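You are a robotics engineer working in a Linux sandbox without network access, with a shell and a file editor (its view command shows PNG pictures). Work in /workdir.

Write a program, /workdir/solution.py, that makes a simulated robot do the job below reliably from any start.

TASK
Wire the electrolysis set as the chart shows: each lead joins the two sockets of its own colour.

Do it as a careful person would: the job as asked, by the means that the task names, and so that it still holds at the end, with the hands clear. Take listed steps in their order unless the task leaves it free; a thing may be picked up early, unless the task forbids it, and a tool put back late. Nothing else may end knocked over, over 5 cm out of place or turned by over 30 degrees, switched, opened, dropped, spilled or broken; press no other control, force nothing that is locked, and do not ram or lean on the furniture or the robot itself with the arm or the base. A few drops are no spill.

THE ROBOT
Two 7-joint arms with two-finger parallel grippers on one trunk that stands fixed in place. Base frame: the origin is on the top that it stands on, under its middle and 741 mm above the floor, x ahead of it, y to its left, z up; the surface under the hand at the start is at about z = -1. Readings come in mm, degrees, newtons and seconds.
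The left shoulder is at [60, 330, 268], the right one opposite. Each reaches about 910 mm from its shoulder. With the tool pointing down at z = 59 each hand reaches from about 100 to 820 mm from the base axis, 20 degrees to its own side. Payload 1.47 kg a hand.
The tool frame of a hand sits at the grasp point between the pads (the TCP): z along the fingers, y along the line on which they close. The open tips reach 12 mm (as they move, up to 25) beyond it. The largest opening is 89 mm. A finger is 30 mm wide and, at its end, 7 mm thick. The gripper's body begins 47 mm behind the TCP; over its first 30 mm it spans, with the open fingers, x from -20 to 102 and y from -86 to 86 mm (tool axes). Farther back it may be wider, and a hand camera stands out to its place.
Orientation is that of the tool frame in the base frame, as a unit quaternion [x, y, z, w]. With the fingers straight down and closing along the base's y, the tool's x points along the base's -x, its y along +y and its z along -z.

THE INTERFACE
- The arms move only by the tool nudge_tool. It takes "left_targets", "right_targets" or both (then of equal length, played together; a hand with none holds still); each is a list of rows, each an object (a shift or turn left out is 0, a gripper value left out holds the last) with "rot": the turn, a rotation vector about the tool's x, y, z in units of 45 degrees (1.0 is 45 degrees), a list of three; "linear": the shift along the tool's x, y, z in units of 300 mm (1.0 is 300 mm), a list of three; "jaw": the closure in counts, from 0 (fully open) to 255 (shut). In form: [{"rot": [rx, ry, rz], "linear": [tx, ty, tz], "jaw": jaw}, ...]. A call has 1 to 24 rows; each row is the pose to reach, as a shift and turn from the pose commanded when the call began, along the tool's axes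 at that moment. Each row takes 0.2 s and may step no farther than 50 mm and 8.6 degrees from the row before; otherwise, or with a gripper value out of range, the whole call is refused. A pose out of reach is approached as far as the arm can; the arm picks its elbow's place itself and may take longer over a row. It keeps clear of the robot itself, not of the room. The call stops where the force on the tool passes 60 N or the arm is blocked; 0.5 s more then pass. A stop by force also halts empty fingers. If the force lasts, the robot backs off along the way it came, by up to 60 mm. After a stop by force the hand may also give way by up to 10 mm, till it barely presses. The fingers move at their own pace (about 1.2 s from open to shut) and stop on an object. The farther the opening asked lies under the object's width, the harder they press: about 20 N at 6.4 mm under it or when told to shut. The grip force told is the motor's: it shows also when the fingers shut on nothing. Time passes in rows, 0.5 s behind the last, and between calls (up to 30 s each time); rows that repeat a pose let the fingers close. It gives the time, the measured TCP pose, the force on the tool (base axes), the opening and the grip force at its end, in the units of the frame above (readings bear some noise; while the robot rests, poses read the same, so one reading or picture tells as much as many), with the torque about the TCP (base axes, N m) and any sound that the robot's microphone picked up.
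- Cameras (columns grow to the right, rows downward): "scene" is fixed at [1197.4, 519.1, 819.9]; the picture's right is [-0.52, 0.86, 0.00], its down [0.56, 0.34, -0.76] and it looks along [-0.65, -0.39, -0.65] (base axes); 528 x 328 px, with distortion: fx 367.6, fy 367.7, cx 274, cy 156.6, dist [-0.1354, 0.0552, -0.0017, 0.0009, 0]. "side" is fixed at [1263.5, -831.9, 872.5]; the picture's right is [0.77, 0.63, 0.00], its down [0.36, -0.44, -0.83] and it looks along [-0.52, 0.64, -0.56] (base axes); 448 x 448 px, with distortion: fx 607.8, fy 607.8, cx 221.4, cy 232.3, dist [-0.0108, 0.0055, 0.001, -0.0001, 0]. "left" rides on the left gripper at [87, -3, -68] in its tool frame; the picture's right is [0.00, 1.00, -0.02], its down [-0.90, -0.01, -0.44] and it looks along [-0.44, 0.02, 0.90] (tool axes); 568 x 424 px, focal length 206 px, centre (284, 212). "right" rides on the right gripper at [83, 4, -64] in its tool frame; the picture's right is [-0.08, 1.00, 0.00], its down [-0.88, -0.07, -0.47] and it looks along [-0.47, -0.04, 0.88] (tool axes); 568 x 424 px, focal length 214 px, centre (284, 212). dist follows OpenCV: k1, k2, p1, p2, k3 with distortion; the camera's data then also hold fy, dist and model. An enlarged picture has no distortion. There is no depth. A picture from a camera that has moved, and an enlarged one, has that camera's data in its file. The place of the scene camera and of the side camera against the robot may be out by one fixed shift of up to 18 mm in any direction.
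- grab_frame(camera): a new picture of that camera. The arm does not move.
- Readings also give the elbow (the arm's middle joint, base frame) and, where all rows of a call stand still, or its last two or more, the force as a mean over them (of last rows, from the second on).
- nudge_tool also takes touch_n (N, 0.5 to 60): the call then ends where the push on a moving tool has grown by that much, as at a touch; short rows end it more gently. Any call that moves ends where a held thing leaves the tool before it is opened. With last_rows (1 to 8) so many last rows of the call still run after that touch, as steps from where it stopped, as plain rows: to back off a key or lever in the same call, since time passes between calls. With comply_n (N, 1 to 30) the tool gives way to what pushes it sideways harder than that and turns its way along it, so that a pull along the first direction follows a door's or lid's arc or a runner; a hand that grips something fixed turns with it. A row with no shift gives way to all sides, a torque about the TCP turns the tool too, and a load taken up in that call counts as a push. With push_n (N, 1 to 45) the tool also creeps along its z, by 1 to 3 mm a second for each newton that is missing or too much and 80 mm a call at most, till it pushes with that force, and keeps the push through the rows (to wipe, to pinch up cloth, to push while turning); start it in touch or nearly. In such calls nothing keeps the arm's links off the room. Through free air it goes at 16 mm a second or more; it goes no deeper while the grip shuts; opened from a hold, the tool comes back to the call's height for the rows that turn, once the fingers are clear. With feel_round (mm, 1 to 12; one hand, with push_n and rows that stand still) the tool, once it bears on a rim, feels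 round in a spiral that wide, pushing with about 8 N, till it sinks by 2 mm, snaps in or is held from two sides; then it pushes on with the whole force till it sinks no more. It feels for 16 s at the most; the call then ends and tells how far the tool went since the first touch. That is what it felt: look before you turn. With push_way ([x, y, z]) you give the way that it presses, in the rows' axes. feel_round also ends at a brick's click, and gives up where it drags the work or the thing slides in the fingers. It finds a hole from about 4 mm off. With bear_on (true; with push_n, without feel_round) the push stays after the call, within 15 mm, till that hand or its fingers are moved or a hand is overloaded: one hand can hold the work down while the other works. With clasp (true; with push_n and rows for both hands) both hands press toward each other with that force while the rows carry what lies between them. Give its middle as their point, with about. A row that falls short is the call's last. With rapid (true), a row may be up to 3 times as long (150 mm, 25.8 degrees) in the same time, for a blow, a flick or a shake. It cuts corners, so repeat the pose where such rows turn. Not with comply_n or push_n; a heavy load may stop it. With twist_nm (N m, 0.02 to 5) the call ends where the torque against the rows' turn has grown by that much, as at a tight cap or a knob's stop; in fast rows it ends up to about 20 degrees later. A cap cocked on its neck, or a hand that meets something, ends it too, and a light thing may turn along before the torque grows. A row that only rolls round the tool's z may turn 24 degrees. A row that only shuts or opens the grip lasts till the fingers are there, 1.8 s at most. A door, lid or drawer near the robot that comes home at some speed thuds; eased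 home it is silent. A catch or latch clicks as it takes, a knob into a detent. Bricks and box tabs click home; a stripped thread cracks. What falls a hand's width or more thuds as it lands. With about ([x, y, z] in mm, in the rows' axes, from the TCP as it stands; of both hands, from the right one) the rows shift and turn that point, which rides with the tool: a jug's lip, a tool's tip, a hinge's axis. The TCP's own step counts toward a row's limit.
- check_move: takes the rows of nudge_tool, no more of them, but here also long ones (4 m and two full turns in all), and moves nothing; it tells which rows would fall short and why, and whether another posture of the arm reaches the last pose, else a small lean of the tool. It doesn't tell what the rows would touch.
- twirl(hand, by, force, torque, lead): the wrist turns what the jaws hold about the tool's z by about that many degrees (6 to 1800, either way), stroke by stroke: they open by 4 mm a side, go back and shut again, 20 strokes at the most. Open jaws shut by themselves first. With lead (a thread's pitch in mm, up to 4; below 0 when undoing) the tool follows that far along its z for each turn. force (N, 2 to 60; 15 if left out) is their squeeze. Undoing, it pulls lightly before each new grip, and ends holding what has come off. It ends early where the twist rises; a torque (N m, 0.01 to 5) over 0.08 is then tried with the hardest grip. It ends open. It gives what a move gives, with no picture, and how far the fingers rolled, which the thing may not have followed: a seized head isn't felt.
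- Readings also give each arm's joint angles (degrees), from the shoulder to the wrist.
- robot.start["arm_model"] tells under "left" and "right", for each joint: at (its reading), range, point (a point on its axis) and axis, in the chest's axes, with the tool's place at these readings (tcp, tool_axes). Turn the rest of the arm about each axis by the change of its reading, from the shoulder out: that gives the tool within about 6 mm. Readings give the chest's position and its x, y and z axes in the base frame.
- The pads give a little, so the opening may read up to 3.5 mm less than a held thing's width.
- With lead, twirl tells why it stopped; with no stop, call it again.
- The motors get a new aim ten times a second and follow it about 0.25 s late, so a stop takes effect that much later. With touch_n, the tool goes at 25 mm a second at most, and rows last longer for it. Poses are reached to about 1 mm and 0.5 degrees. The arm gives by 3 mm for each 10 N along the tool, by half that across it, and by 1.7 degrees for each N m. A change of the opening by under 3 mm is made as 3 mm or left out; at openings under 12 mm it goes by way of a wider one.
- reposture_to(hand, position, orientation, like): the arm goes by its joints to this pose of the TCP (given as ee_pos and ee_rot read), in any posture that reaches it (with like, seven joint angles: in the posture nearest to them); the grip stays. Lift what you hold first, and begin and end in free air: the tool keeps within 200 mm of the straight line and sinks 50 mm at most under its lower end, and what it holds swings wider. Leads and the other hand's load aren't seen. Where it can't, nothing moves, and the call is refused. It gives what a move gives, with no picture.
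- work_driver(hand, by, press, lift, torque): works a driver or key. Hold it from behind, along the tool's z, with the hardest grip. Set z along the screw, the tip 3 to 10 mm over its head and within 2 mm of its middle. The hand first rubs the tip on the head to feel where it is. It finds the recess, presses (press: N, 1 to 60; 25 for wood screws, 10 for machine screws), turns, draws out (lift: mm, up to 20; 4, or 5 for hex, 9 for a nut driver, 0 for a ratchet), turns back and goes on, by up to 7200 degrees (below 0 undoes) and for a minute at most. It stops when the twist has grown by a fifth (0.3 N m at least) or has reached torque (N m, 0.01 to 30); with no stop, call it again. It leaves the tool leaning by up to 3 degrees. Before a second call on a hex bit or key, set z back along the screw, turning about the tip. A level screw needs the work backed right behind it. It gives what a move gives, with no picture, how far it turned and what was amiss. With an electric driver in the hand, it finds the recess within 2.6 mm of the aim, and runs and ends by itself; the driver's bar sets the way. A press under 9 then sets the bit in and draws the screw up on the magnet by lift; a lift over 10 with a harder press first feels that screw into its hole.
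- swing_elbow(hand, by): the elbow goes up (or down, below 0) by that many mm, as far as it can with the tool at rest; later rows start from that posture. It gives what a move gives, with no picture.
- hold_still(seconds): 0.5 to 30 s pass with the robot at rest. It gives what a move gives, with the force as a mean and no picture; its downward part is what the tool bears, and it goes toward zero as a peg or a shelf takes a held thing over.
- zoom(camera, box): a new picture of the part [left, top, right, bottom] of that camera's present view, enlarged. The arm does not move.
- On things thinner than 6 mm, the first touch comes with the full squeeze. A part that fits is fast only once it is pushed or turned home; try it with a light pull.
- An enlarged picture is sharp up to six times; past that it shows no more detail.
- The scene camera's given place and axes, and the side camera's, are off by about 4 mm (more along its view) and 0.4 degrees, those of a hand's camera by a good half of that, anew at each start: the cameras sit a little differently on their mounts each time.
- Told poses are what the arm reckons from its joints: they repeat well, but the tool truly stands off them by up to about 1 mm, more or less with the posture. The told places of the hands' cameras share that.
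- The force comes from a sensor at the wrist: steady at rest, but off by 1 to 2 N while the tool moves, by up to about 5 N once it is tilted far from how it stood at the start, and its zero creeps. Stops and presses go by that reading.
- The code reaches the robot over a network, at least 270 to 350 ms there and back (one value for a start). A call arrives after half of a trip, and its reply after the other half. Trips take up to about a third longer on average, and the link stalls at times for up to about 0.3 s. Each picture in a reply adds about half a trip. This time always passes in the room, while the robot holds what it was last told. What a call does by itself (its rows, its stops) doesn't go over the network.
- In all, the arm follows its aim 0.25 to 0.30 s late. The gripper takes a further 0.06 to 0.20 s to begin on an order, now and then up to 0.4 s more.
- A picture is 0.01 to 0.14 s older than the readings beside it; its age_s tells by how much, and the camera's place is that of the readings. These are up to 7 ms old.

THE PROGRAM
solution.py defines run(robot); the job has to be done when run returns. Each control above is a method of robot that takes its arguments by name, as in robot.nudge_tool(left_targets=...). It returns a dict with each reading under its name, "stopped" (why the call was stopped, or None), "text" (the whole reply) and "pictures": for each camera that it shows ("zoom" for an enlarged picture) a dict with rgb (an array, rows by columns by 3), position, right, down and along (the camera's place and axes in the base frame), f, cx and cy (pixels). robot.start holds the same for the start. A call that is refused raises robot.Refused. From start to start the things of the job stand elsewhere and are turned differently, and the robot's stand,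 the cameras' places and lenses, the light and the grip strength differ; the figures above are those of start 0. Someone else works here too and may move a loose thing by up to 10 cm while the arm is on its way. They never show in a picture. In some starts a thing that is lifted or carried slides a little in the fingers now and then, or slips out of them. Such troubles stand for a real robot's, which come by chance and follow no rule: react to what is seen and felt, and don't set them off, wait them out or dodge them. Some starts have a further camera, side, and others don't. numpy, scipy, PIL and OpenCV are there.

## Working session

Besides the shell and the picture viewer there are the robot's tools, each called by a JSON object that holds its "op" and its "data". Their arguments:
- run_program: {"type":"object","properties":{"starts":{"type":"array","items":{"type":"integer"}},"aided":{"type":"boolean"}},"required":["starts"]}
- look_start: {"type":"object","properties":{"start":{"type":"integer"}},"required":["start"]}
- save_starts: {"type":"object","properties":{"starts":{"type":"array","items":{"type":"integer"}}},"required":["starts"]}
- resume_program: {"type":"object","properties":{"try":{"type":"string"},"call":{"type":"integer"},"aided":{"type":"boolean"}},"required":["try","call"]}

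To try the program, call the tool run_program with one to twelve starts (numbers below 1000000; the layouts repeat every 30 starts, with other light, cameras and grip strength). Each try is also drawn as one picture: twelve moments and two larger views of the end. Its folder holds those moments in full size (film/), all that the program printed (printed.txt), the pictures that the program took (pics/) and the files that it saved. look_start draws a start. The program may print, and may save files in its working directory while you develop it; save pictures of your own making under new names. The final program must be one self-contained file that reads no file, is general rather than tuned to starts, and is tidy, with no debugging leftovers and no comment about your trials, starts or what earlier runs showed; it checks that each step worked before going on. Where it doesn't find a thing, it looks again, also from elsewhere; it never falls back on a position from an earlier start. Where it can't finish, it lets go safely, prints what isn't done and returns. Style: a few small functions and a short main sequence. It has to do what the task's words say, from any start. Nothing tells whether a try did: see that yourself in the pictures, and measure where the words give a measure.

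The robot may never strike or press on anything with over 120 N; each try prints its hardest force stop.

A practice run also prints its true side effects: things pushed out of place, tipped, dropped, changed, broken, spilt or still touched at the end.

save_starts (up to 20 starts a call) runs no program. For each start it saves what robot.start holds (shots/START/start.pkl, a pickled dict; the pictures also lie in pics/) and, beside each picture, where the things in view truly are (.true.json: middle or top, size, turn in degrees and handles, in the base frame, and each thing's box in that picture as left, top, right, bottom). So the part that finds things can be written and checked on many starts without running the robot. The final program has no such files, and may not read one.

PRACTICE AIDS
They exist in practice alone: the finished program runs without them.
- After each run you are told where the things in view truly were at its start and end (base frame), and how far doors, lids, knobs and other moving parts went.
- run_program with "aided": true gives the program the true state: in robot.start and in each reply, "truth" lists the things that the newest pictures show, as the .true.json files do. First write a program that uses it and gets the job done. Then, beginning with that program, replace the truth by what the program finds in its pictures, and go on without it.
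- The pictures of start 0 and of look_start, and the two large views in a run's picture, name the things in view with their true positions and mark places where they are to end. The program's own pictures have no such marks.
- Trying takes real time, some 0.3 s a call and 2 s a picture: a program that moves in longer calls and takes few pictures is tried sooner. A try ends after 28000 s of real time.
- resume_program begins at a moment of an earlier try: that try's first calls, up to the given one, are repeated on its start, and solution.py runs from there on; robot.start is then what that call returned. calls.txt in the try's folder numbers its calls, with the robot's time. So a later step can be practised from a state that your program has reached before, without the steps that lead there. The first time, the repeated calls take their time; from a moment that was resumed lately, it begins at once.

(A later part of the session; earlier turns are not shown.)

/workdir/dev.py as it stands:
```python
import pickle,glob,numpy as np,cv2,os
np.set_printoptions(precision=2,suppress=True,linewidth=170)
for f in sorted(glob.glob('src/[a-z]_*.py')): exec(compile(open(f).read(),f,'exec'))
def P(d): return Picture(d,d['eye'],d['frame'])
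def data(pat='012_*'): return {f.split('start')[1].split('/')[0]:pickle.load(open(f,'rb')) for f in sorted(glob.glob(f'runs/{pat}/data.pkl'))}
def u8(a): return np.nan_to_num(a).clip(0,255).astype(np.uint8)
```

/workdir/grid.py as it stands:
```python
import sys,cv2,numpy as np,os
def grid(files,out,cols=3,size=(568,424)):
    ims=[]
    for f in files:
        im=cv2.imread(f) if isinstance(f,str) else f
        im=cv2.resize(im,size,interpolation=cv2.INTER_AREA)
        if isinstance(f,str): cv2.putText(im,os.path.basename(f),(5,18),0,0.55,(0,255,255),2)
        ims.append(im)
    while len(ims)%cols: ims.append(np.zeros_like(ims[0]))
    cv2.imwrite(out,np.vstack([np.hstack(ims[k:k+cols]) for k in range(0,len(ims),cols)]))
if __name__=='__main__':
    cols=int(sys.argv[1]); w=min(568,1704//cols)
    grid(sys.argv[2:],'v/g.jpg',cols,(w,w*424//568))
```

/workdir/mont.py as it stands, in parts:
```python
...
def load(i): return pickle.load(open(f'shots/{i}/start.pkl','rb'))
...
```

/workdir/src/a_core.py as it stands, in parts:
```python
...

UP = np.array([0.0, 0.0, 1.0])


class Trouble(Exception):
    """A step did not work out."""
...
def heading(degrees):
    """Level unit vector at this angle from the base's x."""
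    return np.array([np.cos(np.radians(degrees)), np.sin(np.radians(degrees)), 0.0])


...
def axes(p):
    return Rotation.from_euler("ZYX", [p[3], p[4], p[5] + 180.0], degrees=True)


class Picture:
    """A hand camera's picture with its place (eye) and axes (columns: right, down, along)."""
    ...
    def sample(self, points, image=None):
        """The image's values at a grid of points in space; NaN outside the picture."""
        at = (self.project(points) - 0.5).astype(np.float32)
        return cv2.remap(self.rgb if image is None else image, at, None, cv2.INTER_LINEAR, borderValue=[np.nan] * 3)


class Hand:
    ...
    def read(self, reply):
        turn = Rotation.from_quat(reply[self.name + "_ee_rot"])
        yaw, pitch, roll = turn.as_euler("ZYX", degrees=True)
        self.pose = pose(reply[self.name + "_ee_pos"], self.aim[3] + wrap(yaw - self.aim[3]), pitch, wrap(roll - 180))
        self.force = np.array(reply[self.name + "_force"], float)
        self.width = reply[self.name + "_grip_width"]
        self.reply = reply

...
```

```bash
cd /workdir && cat base.py kin.py && ls runs shots | head -100 && nproc && free -g
```

```text
import numpy as np, cv2, pickle
from scipy.spatial.transform import Rotation as Rot

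def down(yaw, pitch=0.0):
    """Tool axes: fingers down, tool x toward yaw; pitch leans the fingers toward -x of tool."""
    return Rot.from_euler('z', yaw, degrees=True) * Rot.from_euler('x', 180, degrees=True) * Rot.from_euler('y', -pitch, degrees=True)

class Arm:
    def __init__(s, robot, side):
        s.robot, s.side = robot, side
        s.take(robot.start)
        s.cp, s.cr = s.pos, s.rot
    def take(s, r):
        s.r = r
        s.pos = np.array(r[s.side + '_ee_pos'], float)
        s.rot = Rot.from_quat(r[s.side + '_ee_rot'])
        s.force = np.array(r[s.side + '_force'], float)
        s.torque = np.array(r[s.side + '_torque'], float)
        s.width = r[s.side + '_grip_width']
        s.joints = r[s.side + '_joint angles']
        return r
    def yaw(s):
        x = s.rot.as_matrix()[:, 0]
        return np.degrees(np.arctan2(x[1], x[0]))
    def send(s, poses, jaw=None, **kw):
        rows = []
        for p, R in poses:
            row = dict(linear=(s.cr.inv().apply(p - s.cp) / 300).tolist(), rot=(np.degrees((s.cr.inv() * R).as_rotvec()) / 45).tolist())
            if jaw is not None: row['jaw'] = int(jaw)
            rows.append(row)
        r = s.take(s.robot.nudge_tool(**{s.side + '_targets': rows}, **kw))
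        s.cp, s.cr = (s.pos, s.rot) if r['stopped'] else poses[-1]
        extra = r['text'].split('chest axes')[1].split('\n')[1:]
        if extra: print('   >>', extra)
        return r
    def go(s, p, R=None, jaw=None, step=40, hold=0, **kw):
        p = np.array(p, float); R = s.cr if R is None else R
        while True:
            rv = (s.cr.inv() * R).as_rotvec()
            n = int(max(1, np.ceil(np.linalg.norm(p - s.cp) / step), np.ceil(np.degrees(np.linalg.norm(rv)) / 8)))
            m = min(n, 20)
            poses = [(s.cp + (p - s.cp) * k / n, s.cr * Rot.from_rotvec(rv * k / n)) for k in range(1, m + 1)]
            if m == n: poses += [poses[-1]] * hold
            r = s.send(poses, jaw, **kw)
            if m == n or r['stopped']: return r
    def show(s, tag=''):
        print(tag, s.side, 't', s.r['time_s'], s.pos, 'yaw %.1f' % s.yaw(), 'F', s.force, 'T', s.torque, 'w', s.width, s.r[s.side+'_grasp_force'], s.joints, s.r['stopped'], list(s.r['pictures']))

def project(c, P):
    d = np.asarray(P, float) - c['position']
    x, y = d @ c['right'] / (d @ c['along']), d @ c['down'] / (d @ c['along'])
    if 'dist' in c:
        k1, k2, p1, p2, k3 = c['dist']; r2 = x * x + y * y; g = 1 + k1 * r2 + k2 * r2 * r2
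        x, y = x * g + 2 * p1 * x * y + p2 * (r2 + 2 * x * x), y * g + p1 * (r2 + 2 * y * y) + 2 * p2 * x * y
    return np.stack([c['cx'] + c['f'] * x, c['cy'] + c.get('fy', c['f']) * y], -1)

def camnow(robot, name, arm=None):
    c = dict(robot.start['pictures'][name])
    if arm is not None:
        R0 = Rot.from_quat(robot.start[name + '_ee_rot']); p0 = np.array(robot.start[name + '_ee_pos'])
        D = arm.rot * R0.inv()
        c['position'] = arm.pos + D.apply(c['position'] - p0)
        for k in ('right', 'down', 'along'): c[k] = D.apply(c[k])
    return c

def zoom_at(robot, name, P, k, arm=None):
    c = camnow(robot, name, arm); h, w = c['rgb'].shape[:2]
    u, v = project(c, P); a, b = w / k / 2, h / k / 2
    u, v = np.clip(u, a, w - a), np.clip(v, b, h - b)
    return robot.zoom(camera=name, box=[float(u - a), float(v - b), float(u + a), float(v + b)])
def jaw(w): return int(np.clip(round(255 * (1 - w / 89)), 0, 255))
def tr(r, *names):
    for t in r.get('truth', []):
        if any(n in t['name'] for n in names): print('   ', t['name'], t['centre'], t.get('yaw'), t.get('tilt'))

def both(A, pa, Ra, B, pb, Rb, n=2, **kw):
    args = {}
    for s, p, R in ((A, pa, Ra), (B, pb, Rb)):
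        lin = s.cr.inv().apply(p - s.cp) / 300; rot = np.degrees((s.cr.inv() * R).as_rotvec()) / 45
        args[s.side + '_targets'] = [dict(linear=(lin * k).tolist(), rot=(rot * k).tolist()) for k in list(np.arange(1, n + 1) / n) + [1, 1]]
    r = A.robot.nudge_tool(**args, **kw)
    extra = r['text'].split('chest axes')[1].split('\n')[1:]
    if extra: print('   >>', extra)
    for s, p, R in ((A, pa, Ra), (B, pb, Rb)):
        s.take(r); s.cp, s.cr = (s.pos, s.rot) if r['stopped'] else (p, R)
    return r
import pickle,numpy as np
from scipy.spatial.transform import Rotation as Rot
AM=pickle.load(open('shots/0/start.pkl','rb'))['arm_model']
def fk(side,q):
    m=AM[side];R=Rot.identity();t=np.zeros(3);pts=[];ax=[]
    for a0,p,a,qq in zip(m['at'],m['point'],m['axis'],q):
        p=np.array(p);a=np.array(a)
        pts.append(R.apply(p)+t);ax.append(R.apply(a))
        D=Rot.from_rotvec(a*np.radians(qq-a0))
        t=t+R.apply(p-D.apply(p));R=R*D
    pts.append(R.apply(m['tcp'])+t)
    return np.array(pts)+[0,0,268.1],np.array(ax),R.apply(m['tool_axes'])
if __name__=='__main__':
    np.set_printoptions(precision=0,suppress=True)
    print(fk('left',[50.2, 7.8, 6.0, 124.1, 45.6, 25.3, -72.0])[0])
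    print(fk('right',[82.1, 15.9, -72.7, 143.0, 27.3, 35.2, -12.8])[0])
runs:
003_start7
004_start7
005_start7
006_start7
007_start7
008_start7
009_start7
010_start13
010_start17
010_start2
010_start20
010_start25
010_start27
010_start28
010_start6
011_start25
012_start13
012_start17
012_start2
012_start20
012_start25
012_start27
012_start28
012_start6

shots:
0
1
10
11
12
13
14
15
16
17
18
19
2
20
21
22
23
24
25
26
27
28
29
3
30
31
32
33
34
35
36
37
38
39
4
5
6
7
8
9
2
               total        used        free      shared  buff/cache   available
Mem:               3           0           3           0           0           3
Swap:              0           0           0
```

View /workdir/start0/pics/000_scene.png

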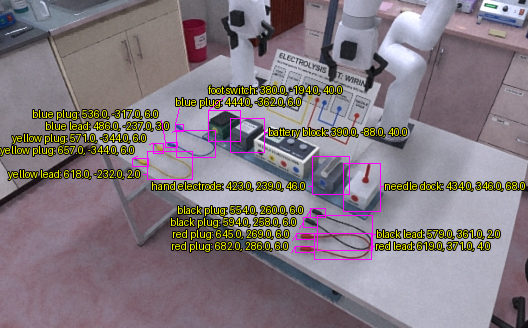

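```bash
cd /workdir && cat > t2.py <<'E'
from dev import *
from grid import grid
D=data()
ims=[]
for k in ('2','13','17'):
    d=D[k]
    for n in ('righttopz','rightfrontz','leftfrontz','lefttopz'):
        ims.append(d[n]['rgb'][...,::-1].copy())
grid(ims,'v/g.jpg',4,(500,373))
E
python3 t2.py
```

```text
(no output)
```

View /workdir/v/g.jpg

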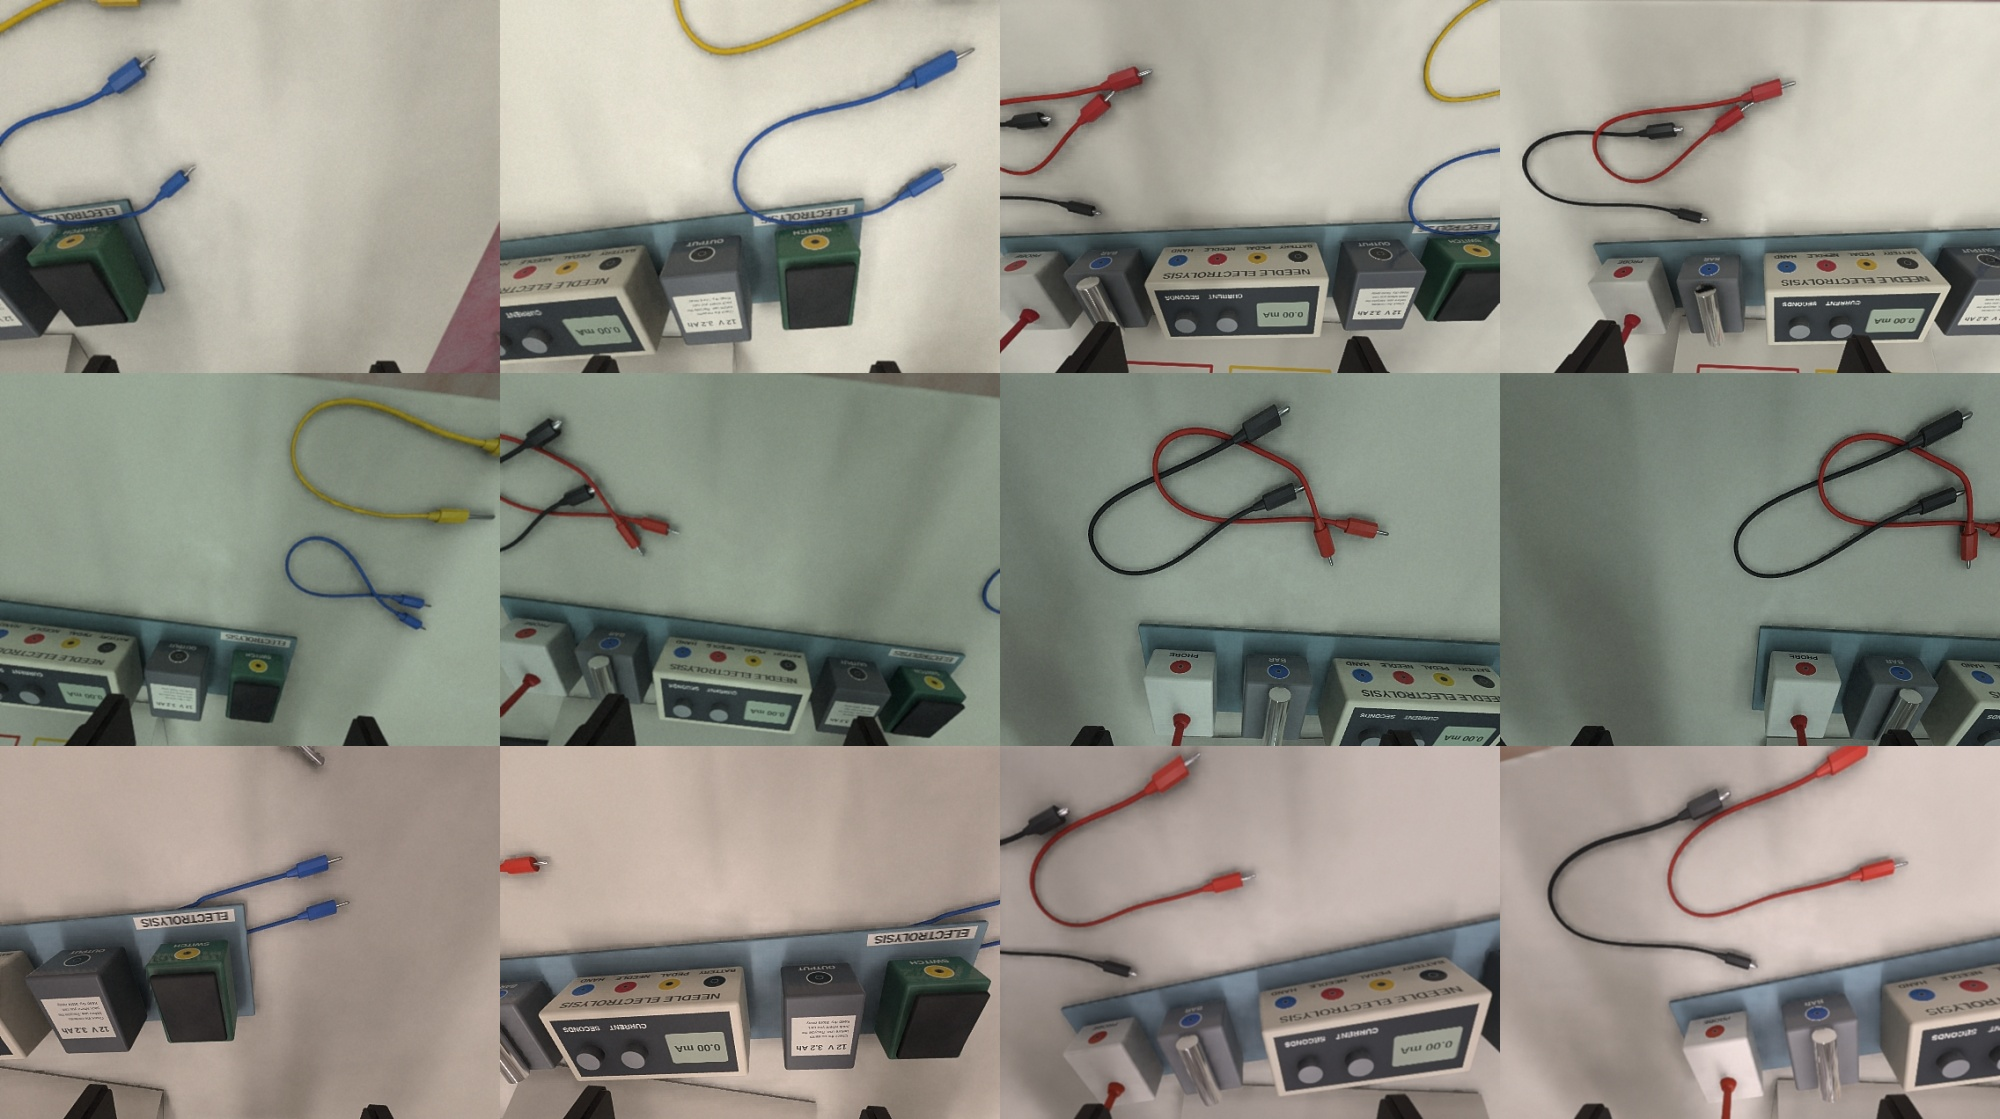

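View /workdir/v/a.png

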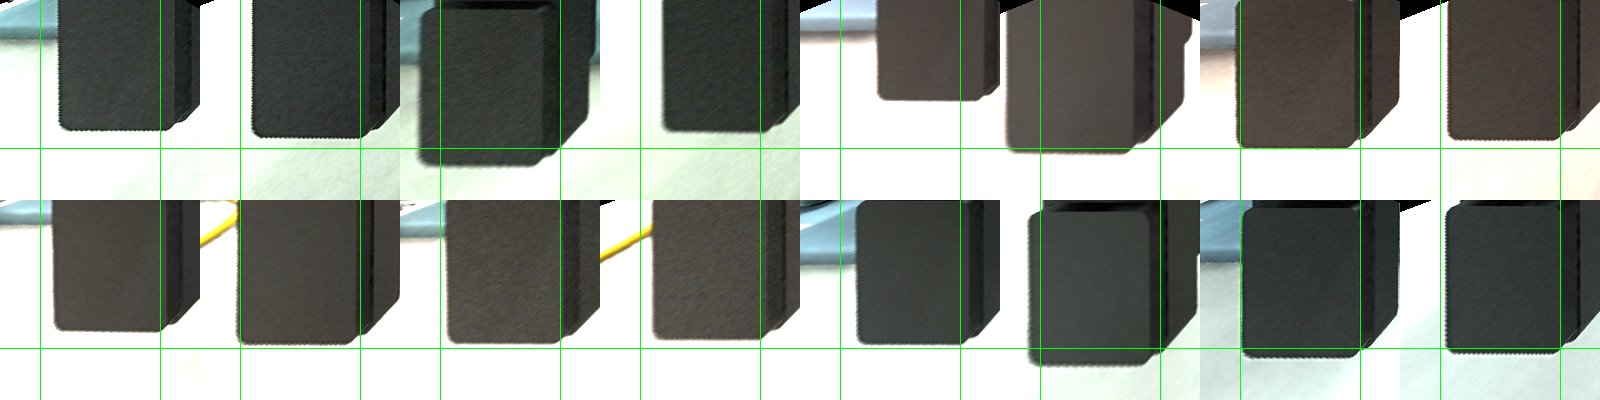

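```bash
cd /workdir && ls runs/009_start7 runs/009_start7/* runs/008_start7/pics runs/007_start7/pics runs/006_start7/pics runs/005_start7/pics | grep -v json | tr '\n' ' '; python3 -c "
import pickle
AM=pickle.load(open('shots/0/start.pkl','rb'))['arm_model']
print(AM['left'])"
```

```text
runs/009_start7/calls.txt runs/009_start7/film.png runs/009_start7/printed.txt runs/009_start7/solution.py  runs/005_start7/pics: 000_left.png 000_right.png 000_scene.png 000_side.png 021_zoom.png 025_zoom.png 027_zoom.png 028_zoom.png 037_left.png 038_zoom.png 039_zoom.png 040_zoom.png 041_zoom.png  runs/006_start7/pics: 034_zoom.png 050_zoom.png 054_right.png 056_right.png 057_side.png 058_zoom.png  runs/007_start7/pics: 000_left.png 000_right.png 000_scene.png 000_side.png 008_zoom.png 010_zoom.png 019_left.png 020_scene.png 021_side.png 022_zoom.png 023_zoom.png 025_left.png  runs/008_start7/pics: 042_left.png 044_left.png 045_zoom.png 068_zoom.png 069_side.png 075_side.png 076_zoom.png  runs/009_start7: calls.txt film film.png pics printed.txt solution.py  runs/009_start7/film: 00_44s.png 01_52s.png 02_58s.png 03_64s.png 04_69s.png 05_74s.png 06_85s.png 07_91s.png 08_97s.png 09_102s.png 10_108s.png 11_112s.png  runs/009_start7/pics: 046_zoom.png 052_zoom.png 058_zoom.png 063_zoom.png 068_zoom.png 073_zoom.png 078_zoom.png 083_zoom.png 088_zoom.png {'at': [29.77, -27.26, -11.99, 122.48, -5.5, 84.3, -160.37], 'range': [[-175.0, 175.0], [-116.0, 118.0], [-175.0, 175.0], [-3.0, 181.0], [-175.0, 175.0], [-95.0, 178.0], [-175.0, 175.0]], 'point': [[60.0, 330.0, 0.0], [60.0, 330.0, 0.0], [-56.5, 396.6, 260.5], [-11.5, 383.4, 284.0], [319.3, 273.4, 326.7], [319.3, 273.4, 326.7], [390.8, 247.9, 229.7]], 'axis': [[0.0, 0.0, -1.0], [0.4965, 0.8681, 0.0], [0.3976, -0.2274, -0.8889], [0.3253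, 0.9408, -0.0952], [-0.9373, 0.3341, 0.0994], [0.3358, 0.9419, 0.0002], [0.0, -0.0002, 1.0]], 'slides': [False, False, False, False, False, False, False], 'tcp': [390.9, 247.9, 79.9], 'tool_axes': [[-1.0, -0.0001, 0.0], [-0.0001, 1.0, 0.0002], [0.0, 0.0002, -1.0]]}
```

```bash
cd /workdir && python3 grid.py 3 runs/005_start7/pics/{021,025,027,028,038}_zoom.png runs/005_start7/pics/037_left.png runs/006_start7/pics/{034,050}_zoom.png runs/009_start7/film/11_112s.png
```

```text
(no output)
```

View /workdir/v/g.jpg

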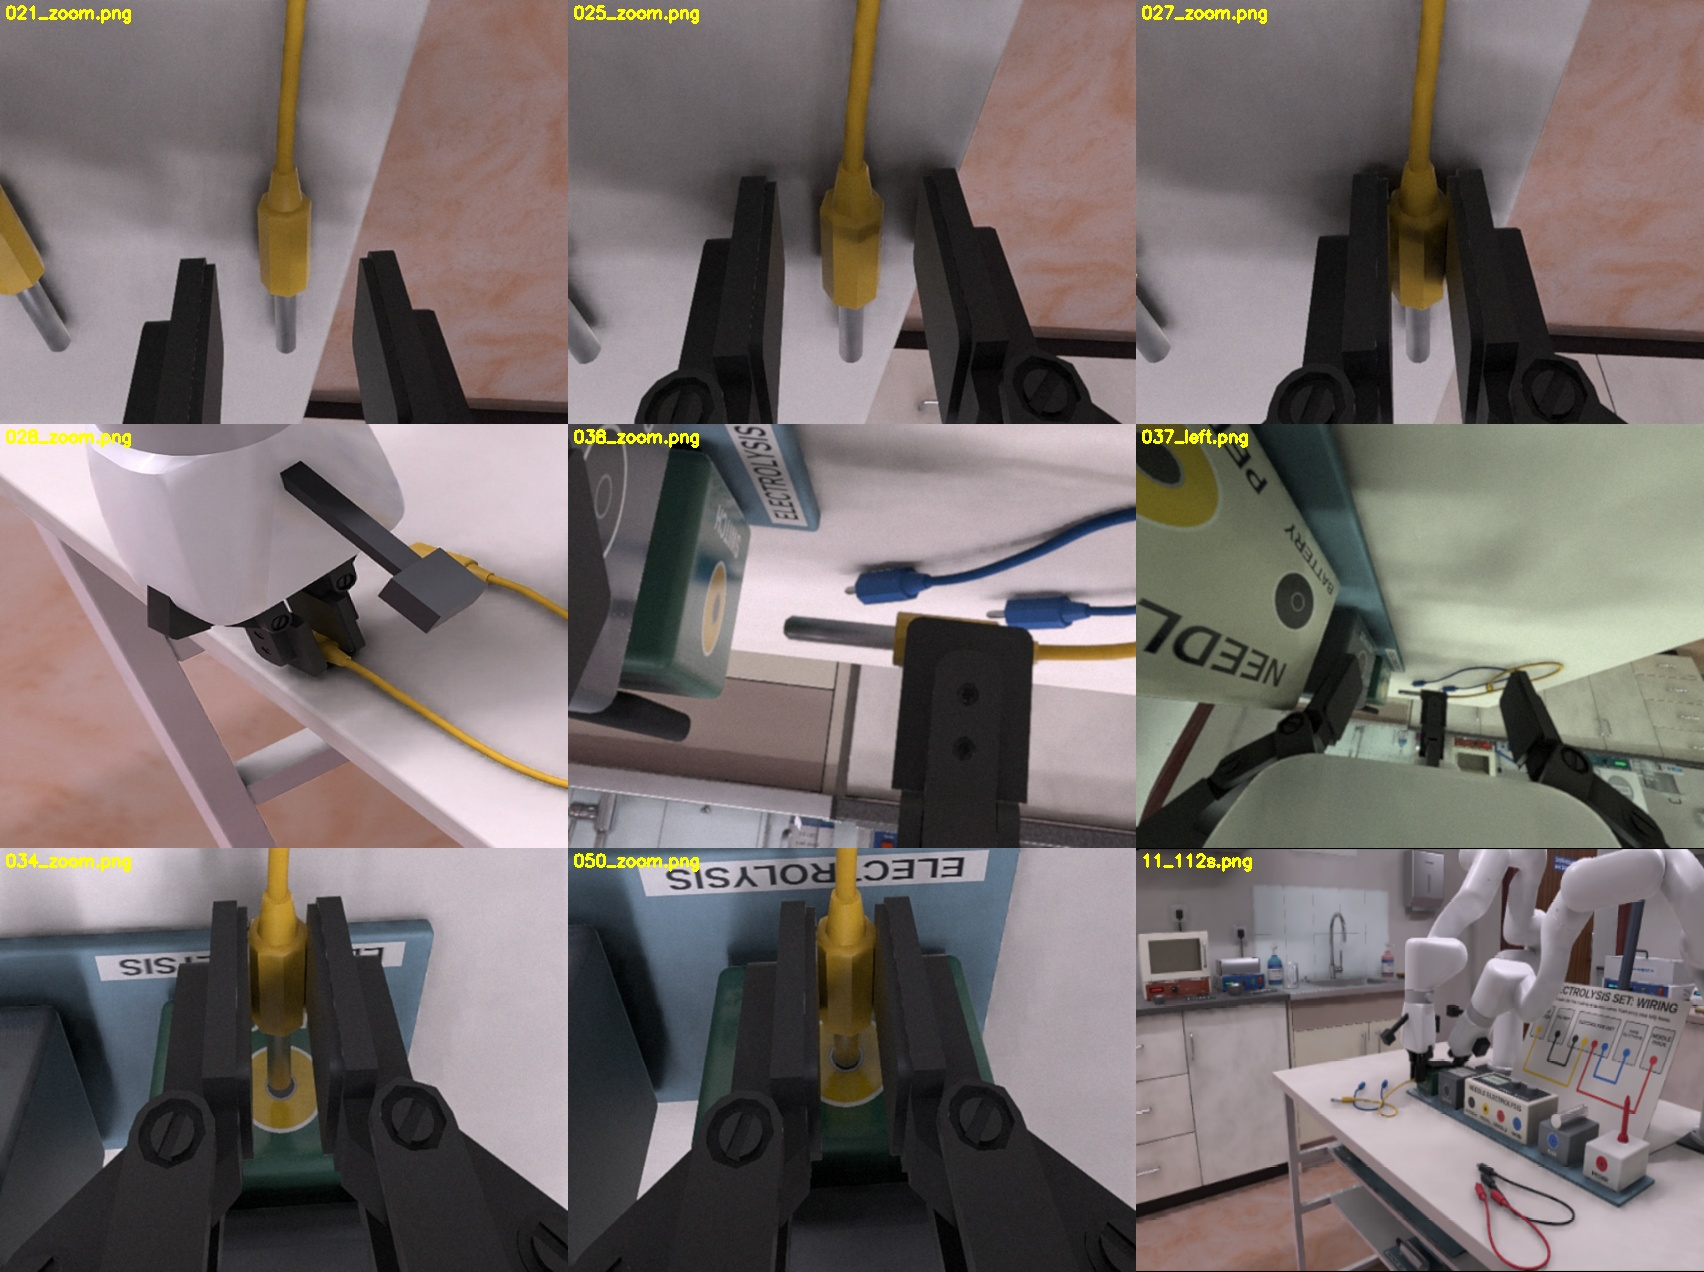

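```bash
cd /workdir && cat > src/b_vision.py <<'E'


def grid(origin, across, along, us, vs):
    """Points origin + u * across + v * along, one row for each u."""
    return origin + np.multiply.outer(us, across)[:, None] + np.multiply.outer(vs, along)[None]


def steepest(profiles, places):
    """Where each profile (a row) rises most steeply, and how steep it is there."""
    slope = ndimage.gaussian_filter1d(np.nan_to_num(np.gradient(profiles, axis=-1)), 3, axis=-1)
    return places[slope.argmax(-1)], slope.max(-1)


def meeting_point(starts, ways):
    across = [np.eye(3) - np.outer(w, w) / (w @ w) for w in ways]
    return np.linalg.solve(sum(across), sum(a @ s for a, s in zip(across, starts)))


def eye_from_pads(view, width):
    """The camera's true place in the tool frame, from where it sees the far corners of the open pads."""
    corners, ways = [], []
    span, edge = np.arange(-14, 14, 0.1), np.arange(3, 16, 0.5)
    ahead = heading(180)
    for y in (-width / 2, width / 2):
        seen = corner = np.array([-PAD_FRONT, y, PAD_END])
        for inset in (8, 0):
            for out, other in ((UP, ahead), (ahead, UP)):
                light = view.sample(grid(seen, -other, out, edge + inset, span)).mean(-1)
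                seen = seen + np.median(steepest(light, span)[0]) * out
        corners.append(corner)
        ways.append(seen - view.eye)
    return meeting_point(corners, ways), corners, ways
PAD_FRONT, PAD_END = 15.0, 12.0
E
cat > t1.py <<'E'
from dev import *
D=data()
o=[]
for k,d in D.items():
    for h in ('left','right'):
        c=d[h+'cal'];R=axes(c['pose']).inv()
        p=Picture(c,R.apply(c['eye']-c['pose'][:3]),R.as_matrix()@c['frame'])
        e,cs,ws=eye_from_pads(p,c['width'])
        miss=np.linalg.norm(np.cross(e-cs[0],ws[0]))/np.linalg.norm(ws[0])
        print(k,h,c['teye'],c['width'],e-p.eye,'%.2f'%miss, (e-p.eye)@p.frame); o.append(e-p.eye)
print(np.mean(o,0),np.std(o,0))
E
python3 t1.py
```

```text
13 left [ 87.07  -1.07 -66.37] 88.8 [-3.33  1.04  3.44] 0.11 [0.95 1.06 4.68]
13 right [ 87.1   0.5 -65.7] 88.8 [-0.55 -2.44 -0.05] 0.12 [-2.48  0.27  0.19]
17 left [ 83.7   2.4 -65.5] 88.7 [-2.15  5.28  4.29] 0.12 [ 5.55 -0.26  4.47]
17 right [ 89.6    1.28 -68.7 ] 88.7 [-0.91  0.28  0.01] 0.00 [0.22 0.83 0.41]
2 left [ 86.7    1.23 -66.  ] 88.8 [-1.37  1.6   0.9 ] 0.06 [1.51 0.92 1.46]
2 right [ 92.09   4.48 -66.5 ] 88.8 [-1.89 -0.06  1.04] 0.08 [-0.01  1.06  1.88]
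20 left [ 83.29   4.4  -64.49] 88.8 [-0.65  1.99 -1.37] 0.00 [ 2.05  1.18 -0.8 ]
20 right [ 85.1   6.  -67.4] 88.8 [-0.37  0.22 -1.72] 0.01 [ 0.07  1.23 -1.27]
25 left [ 86.2  -4.  -63.8] 88.8 [1.58 3.57 3.17] 0.07 [ 3.5  -2.82  2.26]
25 right [ 93.2  -3.6 -68.5] 88.8 [-2.08  0.66  0.91] 0.15 [0.87 1.34 1.74]
27 left [ 84.   -2.  -66.4] 88.9 [-0.84 -0.6   2.61] 0.36 [-0.4  -0.68  2.7 ]
27 right [ 93.8    0.01 -67.1 ] 88.9 [-2.6   2.04  2.75] 0.13 [2.31 0.67 3.56]
28 left [ 93.    -1.09 -68.7 ] 88.8 [-1.93  0.33  4.24] 0.27 [ 0.52 -0.34  4.63]
28 right [ 84.1  -0.4 -63.2] 88.8 [ 0.68 -1.25 -3.37] 0.15 [-1.25  0.86 -3.33]
6 left [ 86.2   -1.83 -64.7 ] 88.8 [-1.09 -0.8   3.12] 0.03 [-0.86 -0.63  3.23]
6 right [ 85.2   5.5 -67.5] 88.8 [-1.78 -0.53  1.6 ] 0.32 [-0.6   0.62  2.29]
[-1.2   0.71  1.35] [1.18 1.83 2.16]
```

```bash
cd /workdir && cat > t2.py <<'E'
from dev import *
from grid import grid as G
D=data()
ims=[]
for k,d in D.items():
    row=[]
    for h in ('right','left'):
        p=P(d[h+'frontz'])
        g,yaw=d['leftsock-69_1']['guess']; g=g+69*heading(yaw+90); g[2]=d[h+'touch'][2]-12.6+45
        vs=np.arange(-310,110,.5) if h=='right' else np.arange(-110,310,.5)
        row.append(u8(p.sample(grid(g,-UP,heading(yaw+90),np.arange(-28,28,.5),vs)))[...,::-1])
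    ims.append(np.hstack(row))
cv2.imwrite('v/a.png',np.vstack(ims))
E
python3 t2.py
```

```text
(no output)
```

View /workdir/v/a.png

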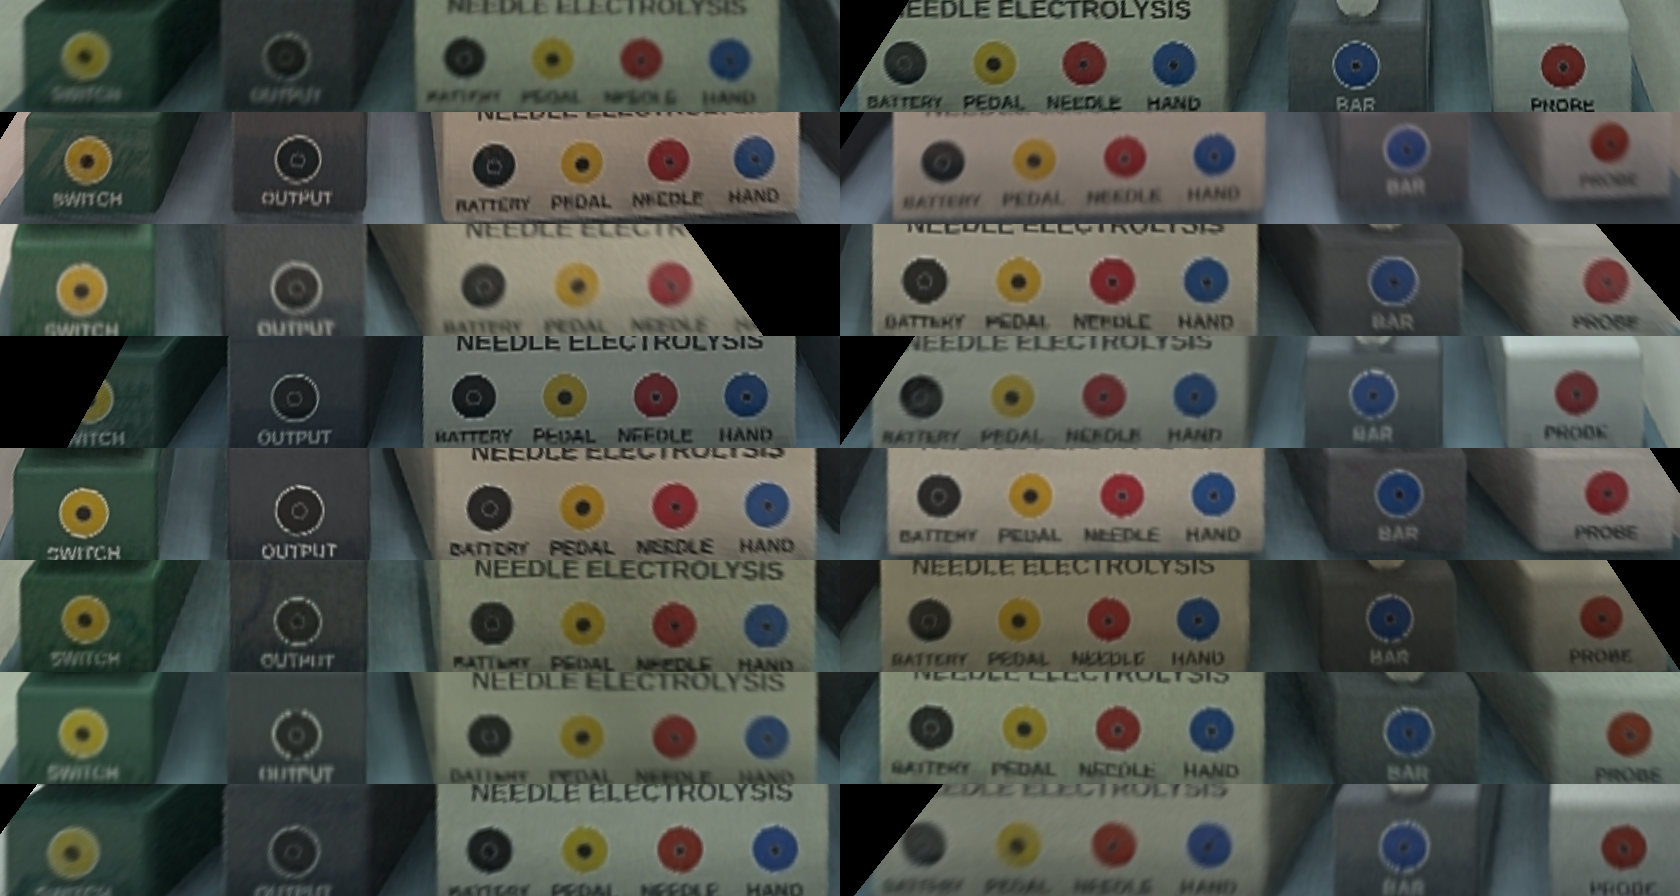

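```bash
cd /workdir && python3 - <<'E'
s=open('src/b_vision.py').read()
s=s.replace("    return meeting_point(corners, ways), corners, ways\nPAD_FRONT, PAD_END = 15.0, 12.0\n","    return meeting_point(corners, ways)\n")
s+='''

def tint(rgb, colour):
    """How strongly each pixel shows this colour: about 0 for greys, over 0.3 on a lead or socket."""
    r, g, b = np.moveaxis(rgb, -1, 0)
    lead = {"red": r - g - np.abs(g - b), "yellow": np.minimum(r, g) - b, "blue": b - np.maximum(r, g)}[colour]
    return np.nan_to_num(lead / (rgb.max(-1) + 15))


def peaks(score, apart, least):
    """Indices of the local maxima, the highest first."""
    found = np.argwhere((score == ndimage.maximum_filter(score, apart)) & (score > least))
    return sorted(map(tuple, found), key=lambda at: -score[at])


def spokes(yaw, count):
    """Unit vectors round a circle on an upright face that looks along yaw."""
    turn = np.linspace(0, 2 * np.pi, count, endpoint=False)[:, None]
    return np.cos(turn) * heading(yaw + 90) + np.sin(turn) * UP


def spot_sockets(view, height):
    """(score, colour, place) of each upright disc with a light rim at this height."""
    points = grid(height * UP, heading(0), heading(90), np.arange(300, 620, 1.5), np.arange(-480, 480, 1.5))
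    pale = np.log(cv2.GaussianBlur(view.rgb, None, 0.6).min(-1) + 20)
    rise = []
    for way in spokes(0, 16):
        inner, disc, rim, outer = (view.sample(points + r * way, pale) for r in (6.5, 8.5, 11.5, 13))
        rise.append(np.nan_to_num(np.maximum(rim, outer) - np.maximum(inner, disc)))
    score = ndimage.gaussian_filter(np.sort(rise, 0)[1:6].mean(0), 0.7)
    found = []
    for at in peaks(score, 15, 0.03):
        disc = np.median(view.sample(points[at] + 7.5 * spokes(0, 16)[None])[0], 0)
        colour = max(PIN, key=lambda c: 0.15 if c == "black" else tint(disc, c))
        found.append((score[at], colour, points[at]))
    return found
'''
open('src/b_vision.py','w').write(s)
s=open('src/a_core.py').read()
s=s.replace('UP = np.array([0.0, 0.0, 1.0])\n','''UP = np.array([0.0, 0.0, 1.0])
PAD_FRONT, PAD_END = 15.0, 12.0
PIN = {"black": 10.0, "red": 14.0, "blue": 14.0, "yellow": 30.0}
''')
open('src/a_core.py','w').write(s)
E
cat > t3.py <<'E'
from dev import *
import time
D=data()
for k,d in D.items():
    for h in ('right','left'):
        p=P(d[h+'frontz'])
        t=p.sample(grid(0*UP,heading(0),heading(90),np.arange(540,700,5),np.arange(-400,400,5))).reshape(-1,3)
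        c=np.nanmedian(t/t.mean(-1,keepdims=True),0); p.rgb/=c
        g,yaw=d['leftsock-69_1']['guess']; g=g+69*heading(yaw+90); z=d[h+'touch'][2]-12.6+45
        t0=time.time();F=spot_sockets(p,z)
        print(k,h,'%.1f'%(time.time()-t0),' '.join('%s:%.2f(%d,%d)'%(c[:3],s,(q-g)@heading(yaw),(q-g)@heading(yaw+90)) for s,c,q in F[:9]))
E
python3 t3.py
```

```text
13 right 0.4 bla:0.49(0,-77) blu:0.48(1,53) red:0.42(0,9) red:0.40(2,242) yel:0.40(0,-33) red:0.27(-85,269) blu:0.13(1,141) bla:0.08(-30,-315) bla:0.07(8,-216)
13 left 0.3 red:0.69(3,250) blu:0.60(3,59) red:0.56(3,14) red:0.52(-80,256) bla:0.48(3,-74) yel:0.41(3,-29) blu:0.24(3,148) red:0.06(129,125) bla:0.06(154,235)
17 right 0.3 bla:0.40(0,-63) yel:0.24(-1,-17) red:0.21(-3,26) blu:0.17(-2,70) bla:0.08(-77,37) bla:0.08(6,-283) bla:0.07(-2,-162) bla:0.07(-24,-306) bla:0.06(0,-226)
17 left 0.3 red:0.41(-3,31) blu:0.39(-5,76) red:0.36(-92,304) bla:0.36(-1,-61) yel:0.31(-2,-14) red:0.22(-9,284) bla:0.08(-87,58) bla:0.08(62,221) bla:0.06(-86,3)
2 right 0.3 bla:0.33(1,-70) yel:0.23(1,-23) red:0.20(0,23) blu:0.11(53,-356) bla:0.10(-22,-300) yel:0.09(2,-268) bla:0.08(-22,-252) blu:0.08(42,-343) bla:0.08(-121,-49)
2 left 0.3 red:0.52(0,26) bla:0.52(0,-67) blu:0.49(0,73) yel:0.40(0,-20) red:0.26(0,272) bla:0.16(0,-160) red:0.10(-89,304) yel:0.09(0,-266) bla:0.08(-65,174)
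20 right 0.3 bla:0.63(1,-72) blu:0.53(1,62) red:0.51(0,17) yel:0.43(1,-27) bla:0.19(1,-160) blu:0.10(1,149) bla:0.07(78,126) red:0.07(-84,279) bla:0.07(-82,70)
20 left 0.3 blu:0.51(1,67) red:0.47(0,258) red:0.46(0,22) red:0.46(-84,265) bla:0.46(2,-67) yel:0.36(1,-22) blu:0.18(0,156) bla:0.11(94,175) bla:0.08(144,241)
25 right 0.3 bla:0.66(2,-67) red:0.54(1,26) yel:0.53(1,-20) blu:0.47(0,71) bla:0.33(3,-160) yel:0.28(4,-267) bla:0.10(-30,-253) bla:0.10(-28,-300) bla:0.07(-2,-105)
25 left 0.3 blu:0.70(-4,78) bla:0.67(-4,-61) red:0.67(-4,31) yel:0.57(-3,-15) red:0.51(-6,279) blu:0.34(-5,172) bla:0.34(-4,-156) red:0.08(130,88) bla:0.08(-69,177)
27 right 0.3 bla:0.57(2,-64) red:0.49(3,24) yel:0.43(3,-20) blu:0.42(4,68) blu:0.11(113,-314) blu:0.11(122,-325) blu:0.10(153,-306) bla:0.10(-30,-298) bla:0.10(-30,-259)
27 left 0.3 blu:0.53(1,69) red:0.43(0,24) yel:0.39(1,-19) red:0.39(0,270) bla:0.37(1,-64) blu:0.22(0,164) red:0.12(-81,290) bla:0.09(-88,2) bla:0.08(-89,56)
28 right 0.3 bla:0.53(2,-66) yel:0.41(3,-21) red:0.39(2,25) blu:0.38(3,68) bla:0.17(2,-162) yel:0.09(129,-280) bla:0.09(-27,-302) blu:0.09(100,-359) bla:0.08(-4,-100)
28 left 0.3 blu:0.65(0,76) bla:0.61(0,-64) red:0.58(0,28) red:0.51(2,281) yel:0.48(0,-18) blu:0.24(2,172) red:0.24(-89,307) bla:0.20(0,-162) bla:0.08(-127,-220)
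6 right 0.3 bla:0.60(4,-63) red:0.57(3,30) blu:0.52(2,77) yel:0.48(3,-16) blu:0.25(3,172) red:0.09(-85,304) bla:0.09(15,-205) bla:0.08(-25,-315) bla:0.07(-84,-237)
6 left 0.3 red:0.50(2,281) red:0.46(-83,284) blu:0.33(1,75) red:0.30(2,28) yel:0.23(1,-18) blu:0.15(1,172) bla:0.07(1,-65) red:0.06(126,243) bla:0.06(9,119)
```

```bash
cd /workdir && python3 - <<'E'
s=open('src/b_vision.py').read()
s=s[:s.index('def spot_sockets')]+'''def disc_image(view, colour):
    """High on a socket's disc, and lower on its light rim."""
    return -np.log(view.rgb.mean(-1) + 20) if colour == "black" else tint(view.rgb, colour)


def spot_sockets(view, colour, near, yaw, depth, width):
    """(score, place) of each upright disc of this colour, in a level area round near; the best first."""
    points = grid(near, heading(yaw), heading(yaw + 90), np.arange(-depth, depth), np.arange(-width, width))
    image, drops = disc_image(view, colour), []
    for way in spokes(yaw, 16):
        values = [view.sample(points + radius * way, image) for radius in (6.5, 8.5, 11.5, 12.3, 13.1, 14)]
        drops.append(np.nan_to_num(np.min(values[:2], 0) - np.min(values[2:], 0)))
    score = ndimage.gaussian_filter(np.sort(drops, 0)[1:8].mean(0), 0.7)
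    found = []
    for at in peaks(score, 21, 0.05):
        disc = np.nanmedian(view.sample(points[at] + 7.5 * spokes(yaw, 16)[None])[0], 0)
        if colour == max(PIN, key=lambda c: 0.15 if c == "black" else tint(disc, c)):
            found.append((score[at], points[at]))
    return found
'''
open('src/b_vision.py','w').write(s)
s=open('t3.py').read()
s=s.replace("F=spot_sockets(p,z)","F=[(s,c,q) for c in PIN for s,q in spot_sockets(p,c,np.array([460,p.eye[1],z]),0,140,330)[:3]]").replace('F[:9]','F')
open('t3.py','w').write(s)
E
python3 t3.py
```

```text
13 right 2.8 bla:0.72(0,-77) bla:0.25(0,-166) bla:0.21(-60,-98) red:0.40(1,10) red:0.33(2,242) red:0.26(-85,269) blu:0.28(1,54) blu:0.21(1,142) yel:0.39(0,-266) yel:0.30(0,-33)
13 left 2.6 bla:0.72(3,-73) bla:0.08(31,223) bla:0.07(26,176) red:0.51(3,249) red:0.48(3,14) red:0.44(-80,255) blu:0.34(3,58) blu:0.30(3,148) yel:0.32(2,-30)
17 right 2.4 bla:0.73(0,-62) bla:0.42(-2,-162) bla:0.20(-111,-198) red:0.32(-2,26) blu:0.20(-3,71) yel:0.29(-2,-268) yel:0.22(0,-19)
17 left 2.4 bla:0.61(-1,-60) bla:0.19(-123,83) bla:0.19(62,222) red:0.38(-3,31) red:0.24(-92,304) red:0.21(-8,284) blu:0.29(-4,76) blu:0.19(-6,177) yel:0.22(-3,-15)
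2 right 2.2 bla:0.55(1,-70) bla:0.34(2,-163) bla:0.19(-121,-48) red:0.27(0,23) yel:0.32(3,-269) yel:0.19(1,-23)
2 left 2.4 bla:0.85(0,-68) bla:0.51(0,-160) bla:0.27(69,158) red:0.46(0,25) red:0.26(0,272) red:0.18(-90,305) blu:0.31(0,72) blu:0.21(0,166) blu:0.06(24,-217) yel:0.28(0,-20) yel:0.17(0,-265)
20 right 2.5 bla:0.97(1,-73) bla:0.48(1,-161) bla:0.19(77,127) red:0.43(0,16) red:0.11(-85,279) blu:0.32(1,61) blu:0.20(1,151) yel:0.32(1,-28)
20 left 2.5 bla:0.71(1,-67) bla:0.21(94,176) bla:0.15(80,161) red:0.38(1,22) red:0.36(0,257) red:0.35(-84,265) blu:0.29(0,68) blu:0.23(1,156) yel:0.25(1,-22)
25 right 2.3 bla:0.93(1,-66) bla:0.59(2,-160) bla:0.21(-67,-52) red:0.49(0,26) blu:0.32(0,73) yel:0.54(4,-266) yel:0.32(1,-20)
25 left 2.3 bla:0.93(-3,-62) bla:0.62(-4,-157) bla:0.20(-91,-234) red:0.52(-4,30) red:0.41(-6,280) red:0.15(136,79) blu:0.37(-4,77) blu:0.29(-5,172) yel:0.35(-4,-15) yel:0.12(-2,-261)
27 right 2.3 bla:0.82(3,-65) bla:0.36(2,-161) bla:0.18(-64,-61) red:0.44(3,24) blu:0.27(4,68) blu:0.07(120,-327) yel:0.47(1,-266) yel:0.30(3,-19) yel:0.06(161,-245)
27 left 2.2 bla:0.61(1,-64) bla:0.19(-121,77) bla:0.14(-88,0) red:0.44(1,24) red:0.34(0,270) red:0.19(-88,291) blu:0.33(1,68) blu:0.28(0,164) yel:0.30(1,-19)
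28 right 2.3 bla:0.75(2,-66) bla:0.43(2,-162) bla:0.18(-119,-191) red:0.36(3,23) blu:0.25(3,68) blu:0.08(116,-346) blu:0.07(101,-360) yel:0.43(2,-267) yel:0.29(3,-21)
28 left 2.3 bla:0.83(0,-64) bla:0.48(-1,-163) bla:0.19(-130,93) red:0.47(0,28) red:0.32(2,281) red:0.21(-89,307) blu:0.36(1,75) blu:0.26(1,173) yel:0.34(0,-17)
6 right 2.2 bla:0.89(4,-63) bla:0.24(4,-158) bla:0.20(-84,-237) red:0.42(3,30) red:0.12(-92,305) red:0.12(3,277) blu:0.35(3,76) blu:0.25(3,172) yel:0.35(4,-15) yel:0.35(5,-265)
6 left 2.2 bla:0.13(1,-66) bla:0.11(99,254) bla:0.11(-128,49) red:0.36(2,281) red:0.33(-84,283) red:0.27(1,28) blu:0.27(1,75) blu:0.23(2,172) yel:0.21(1,-18)
```

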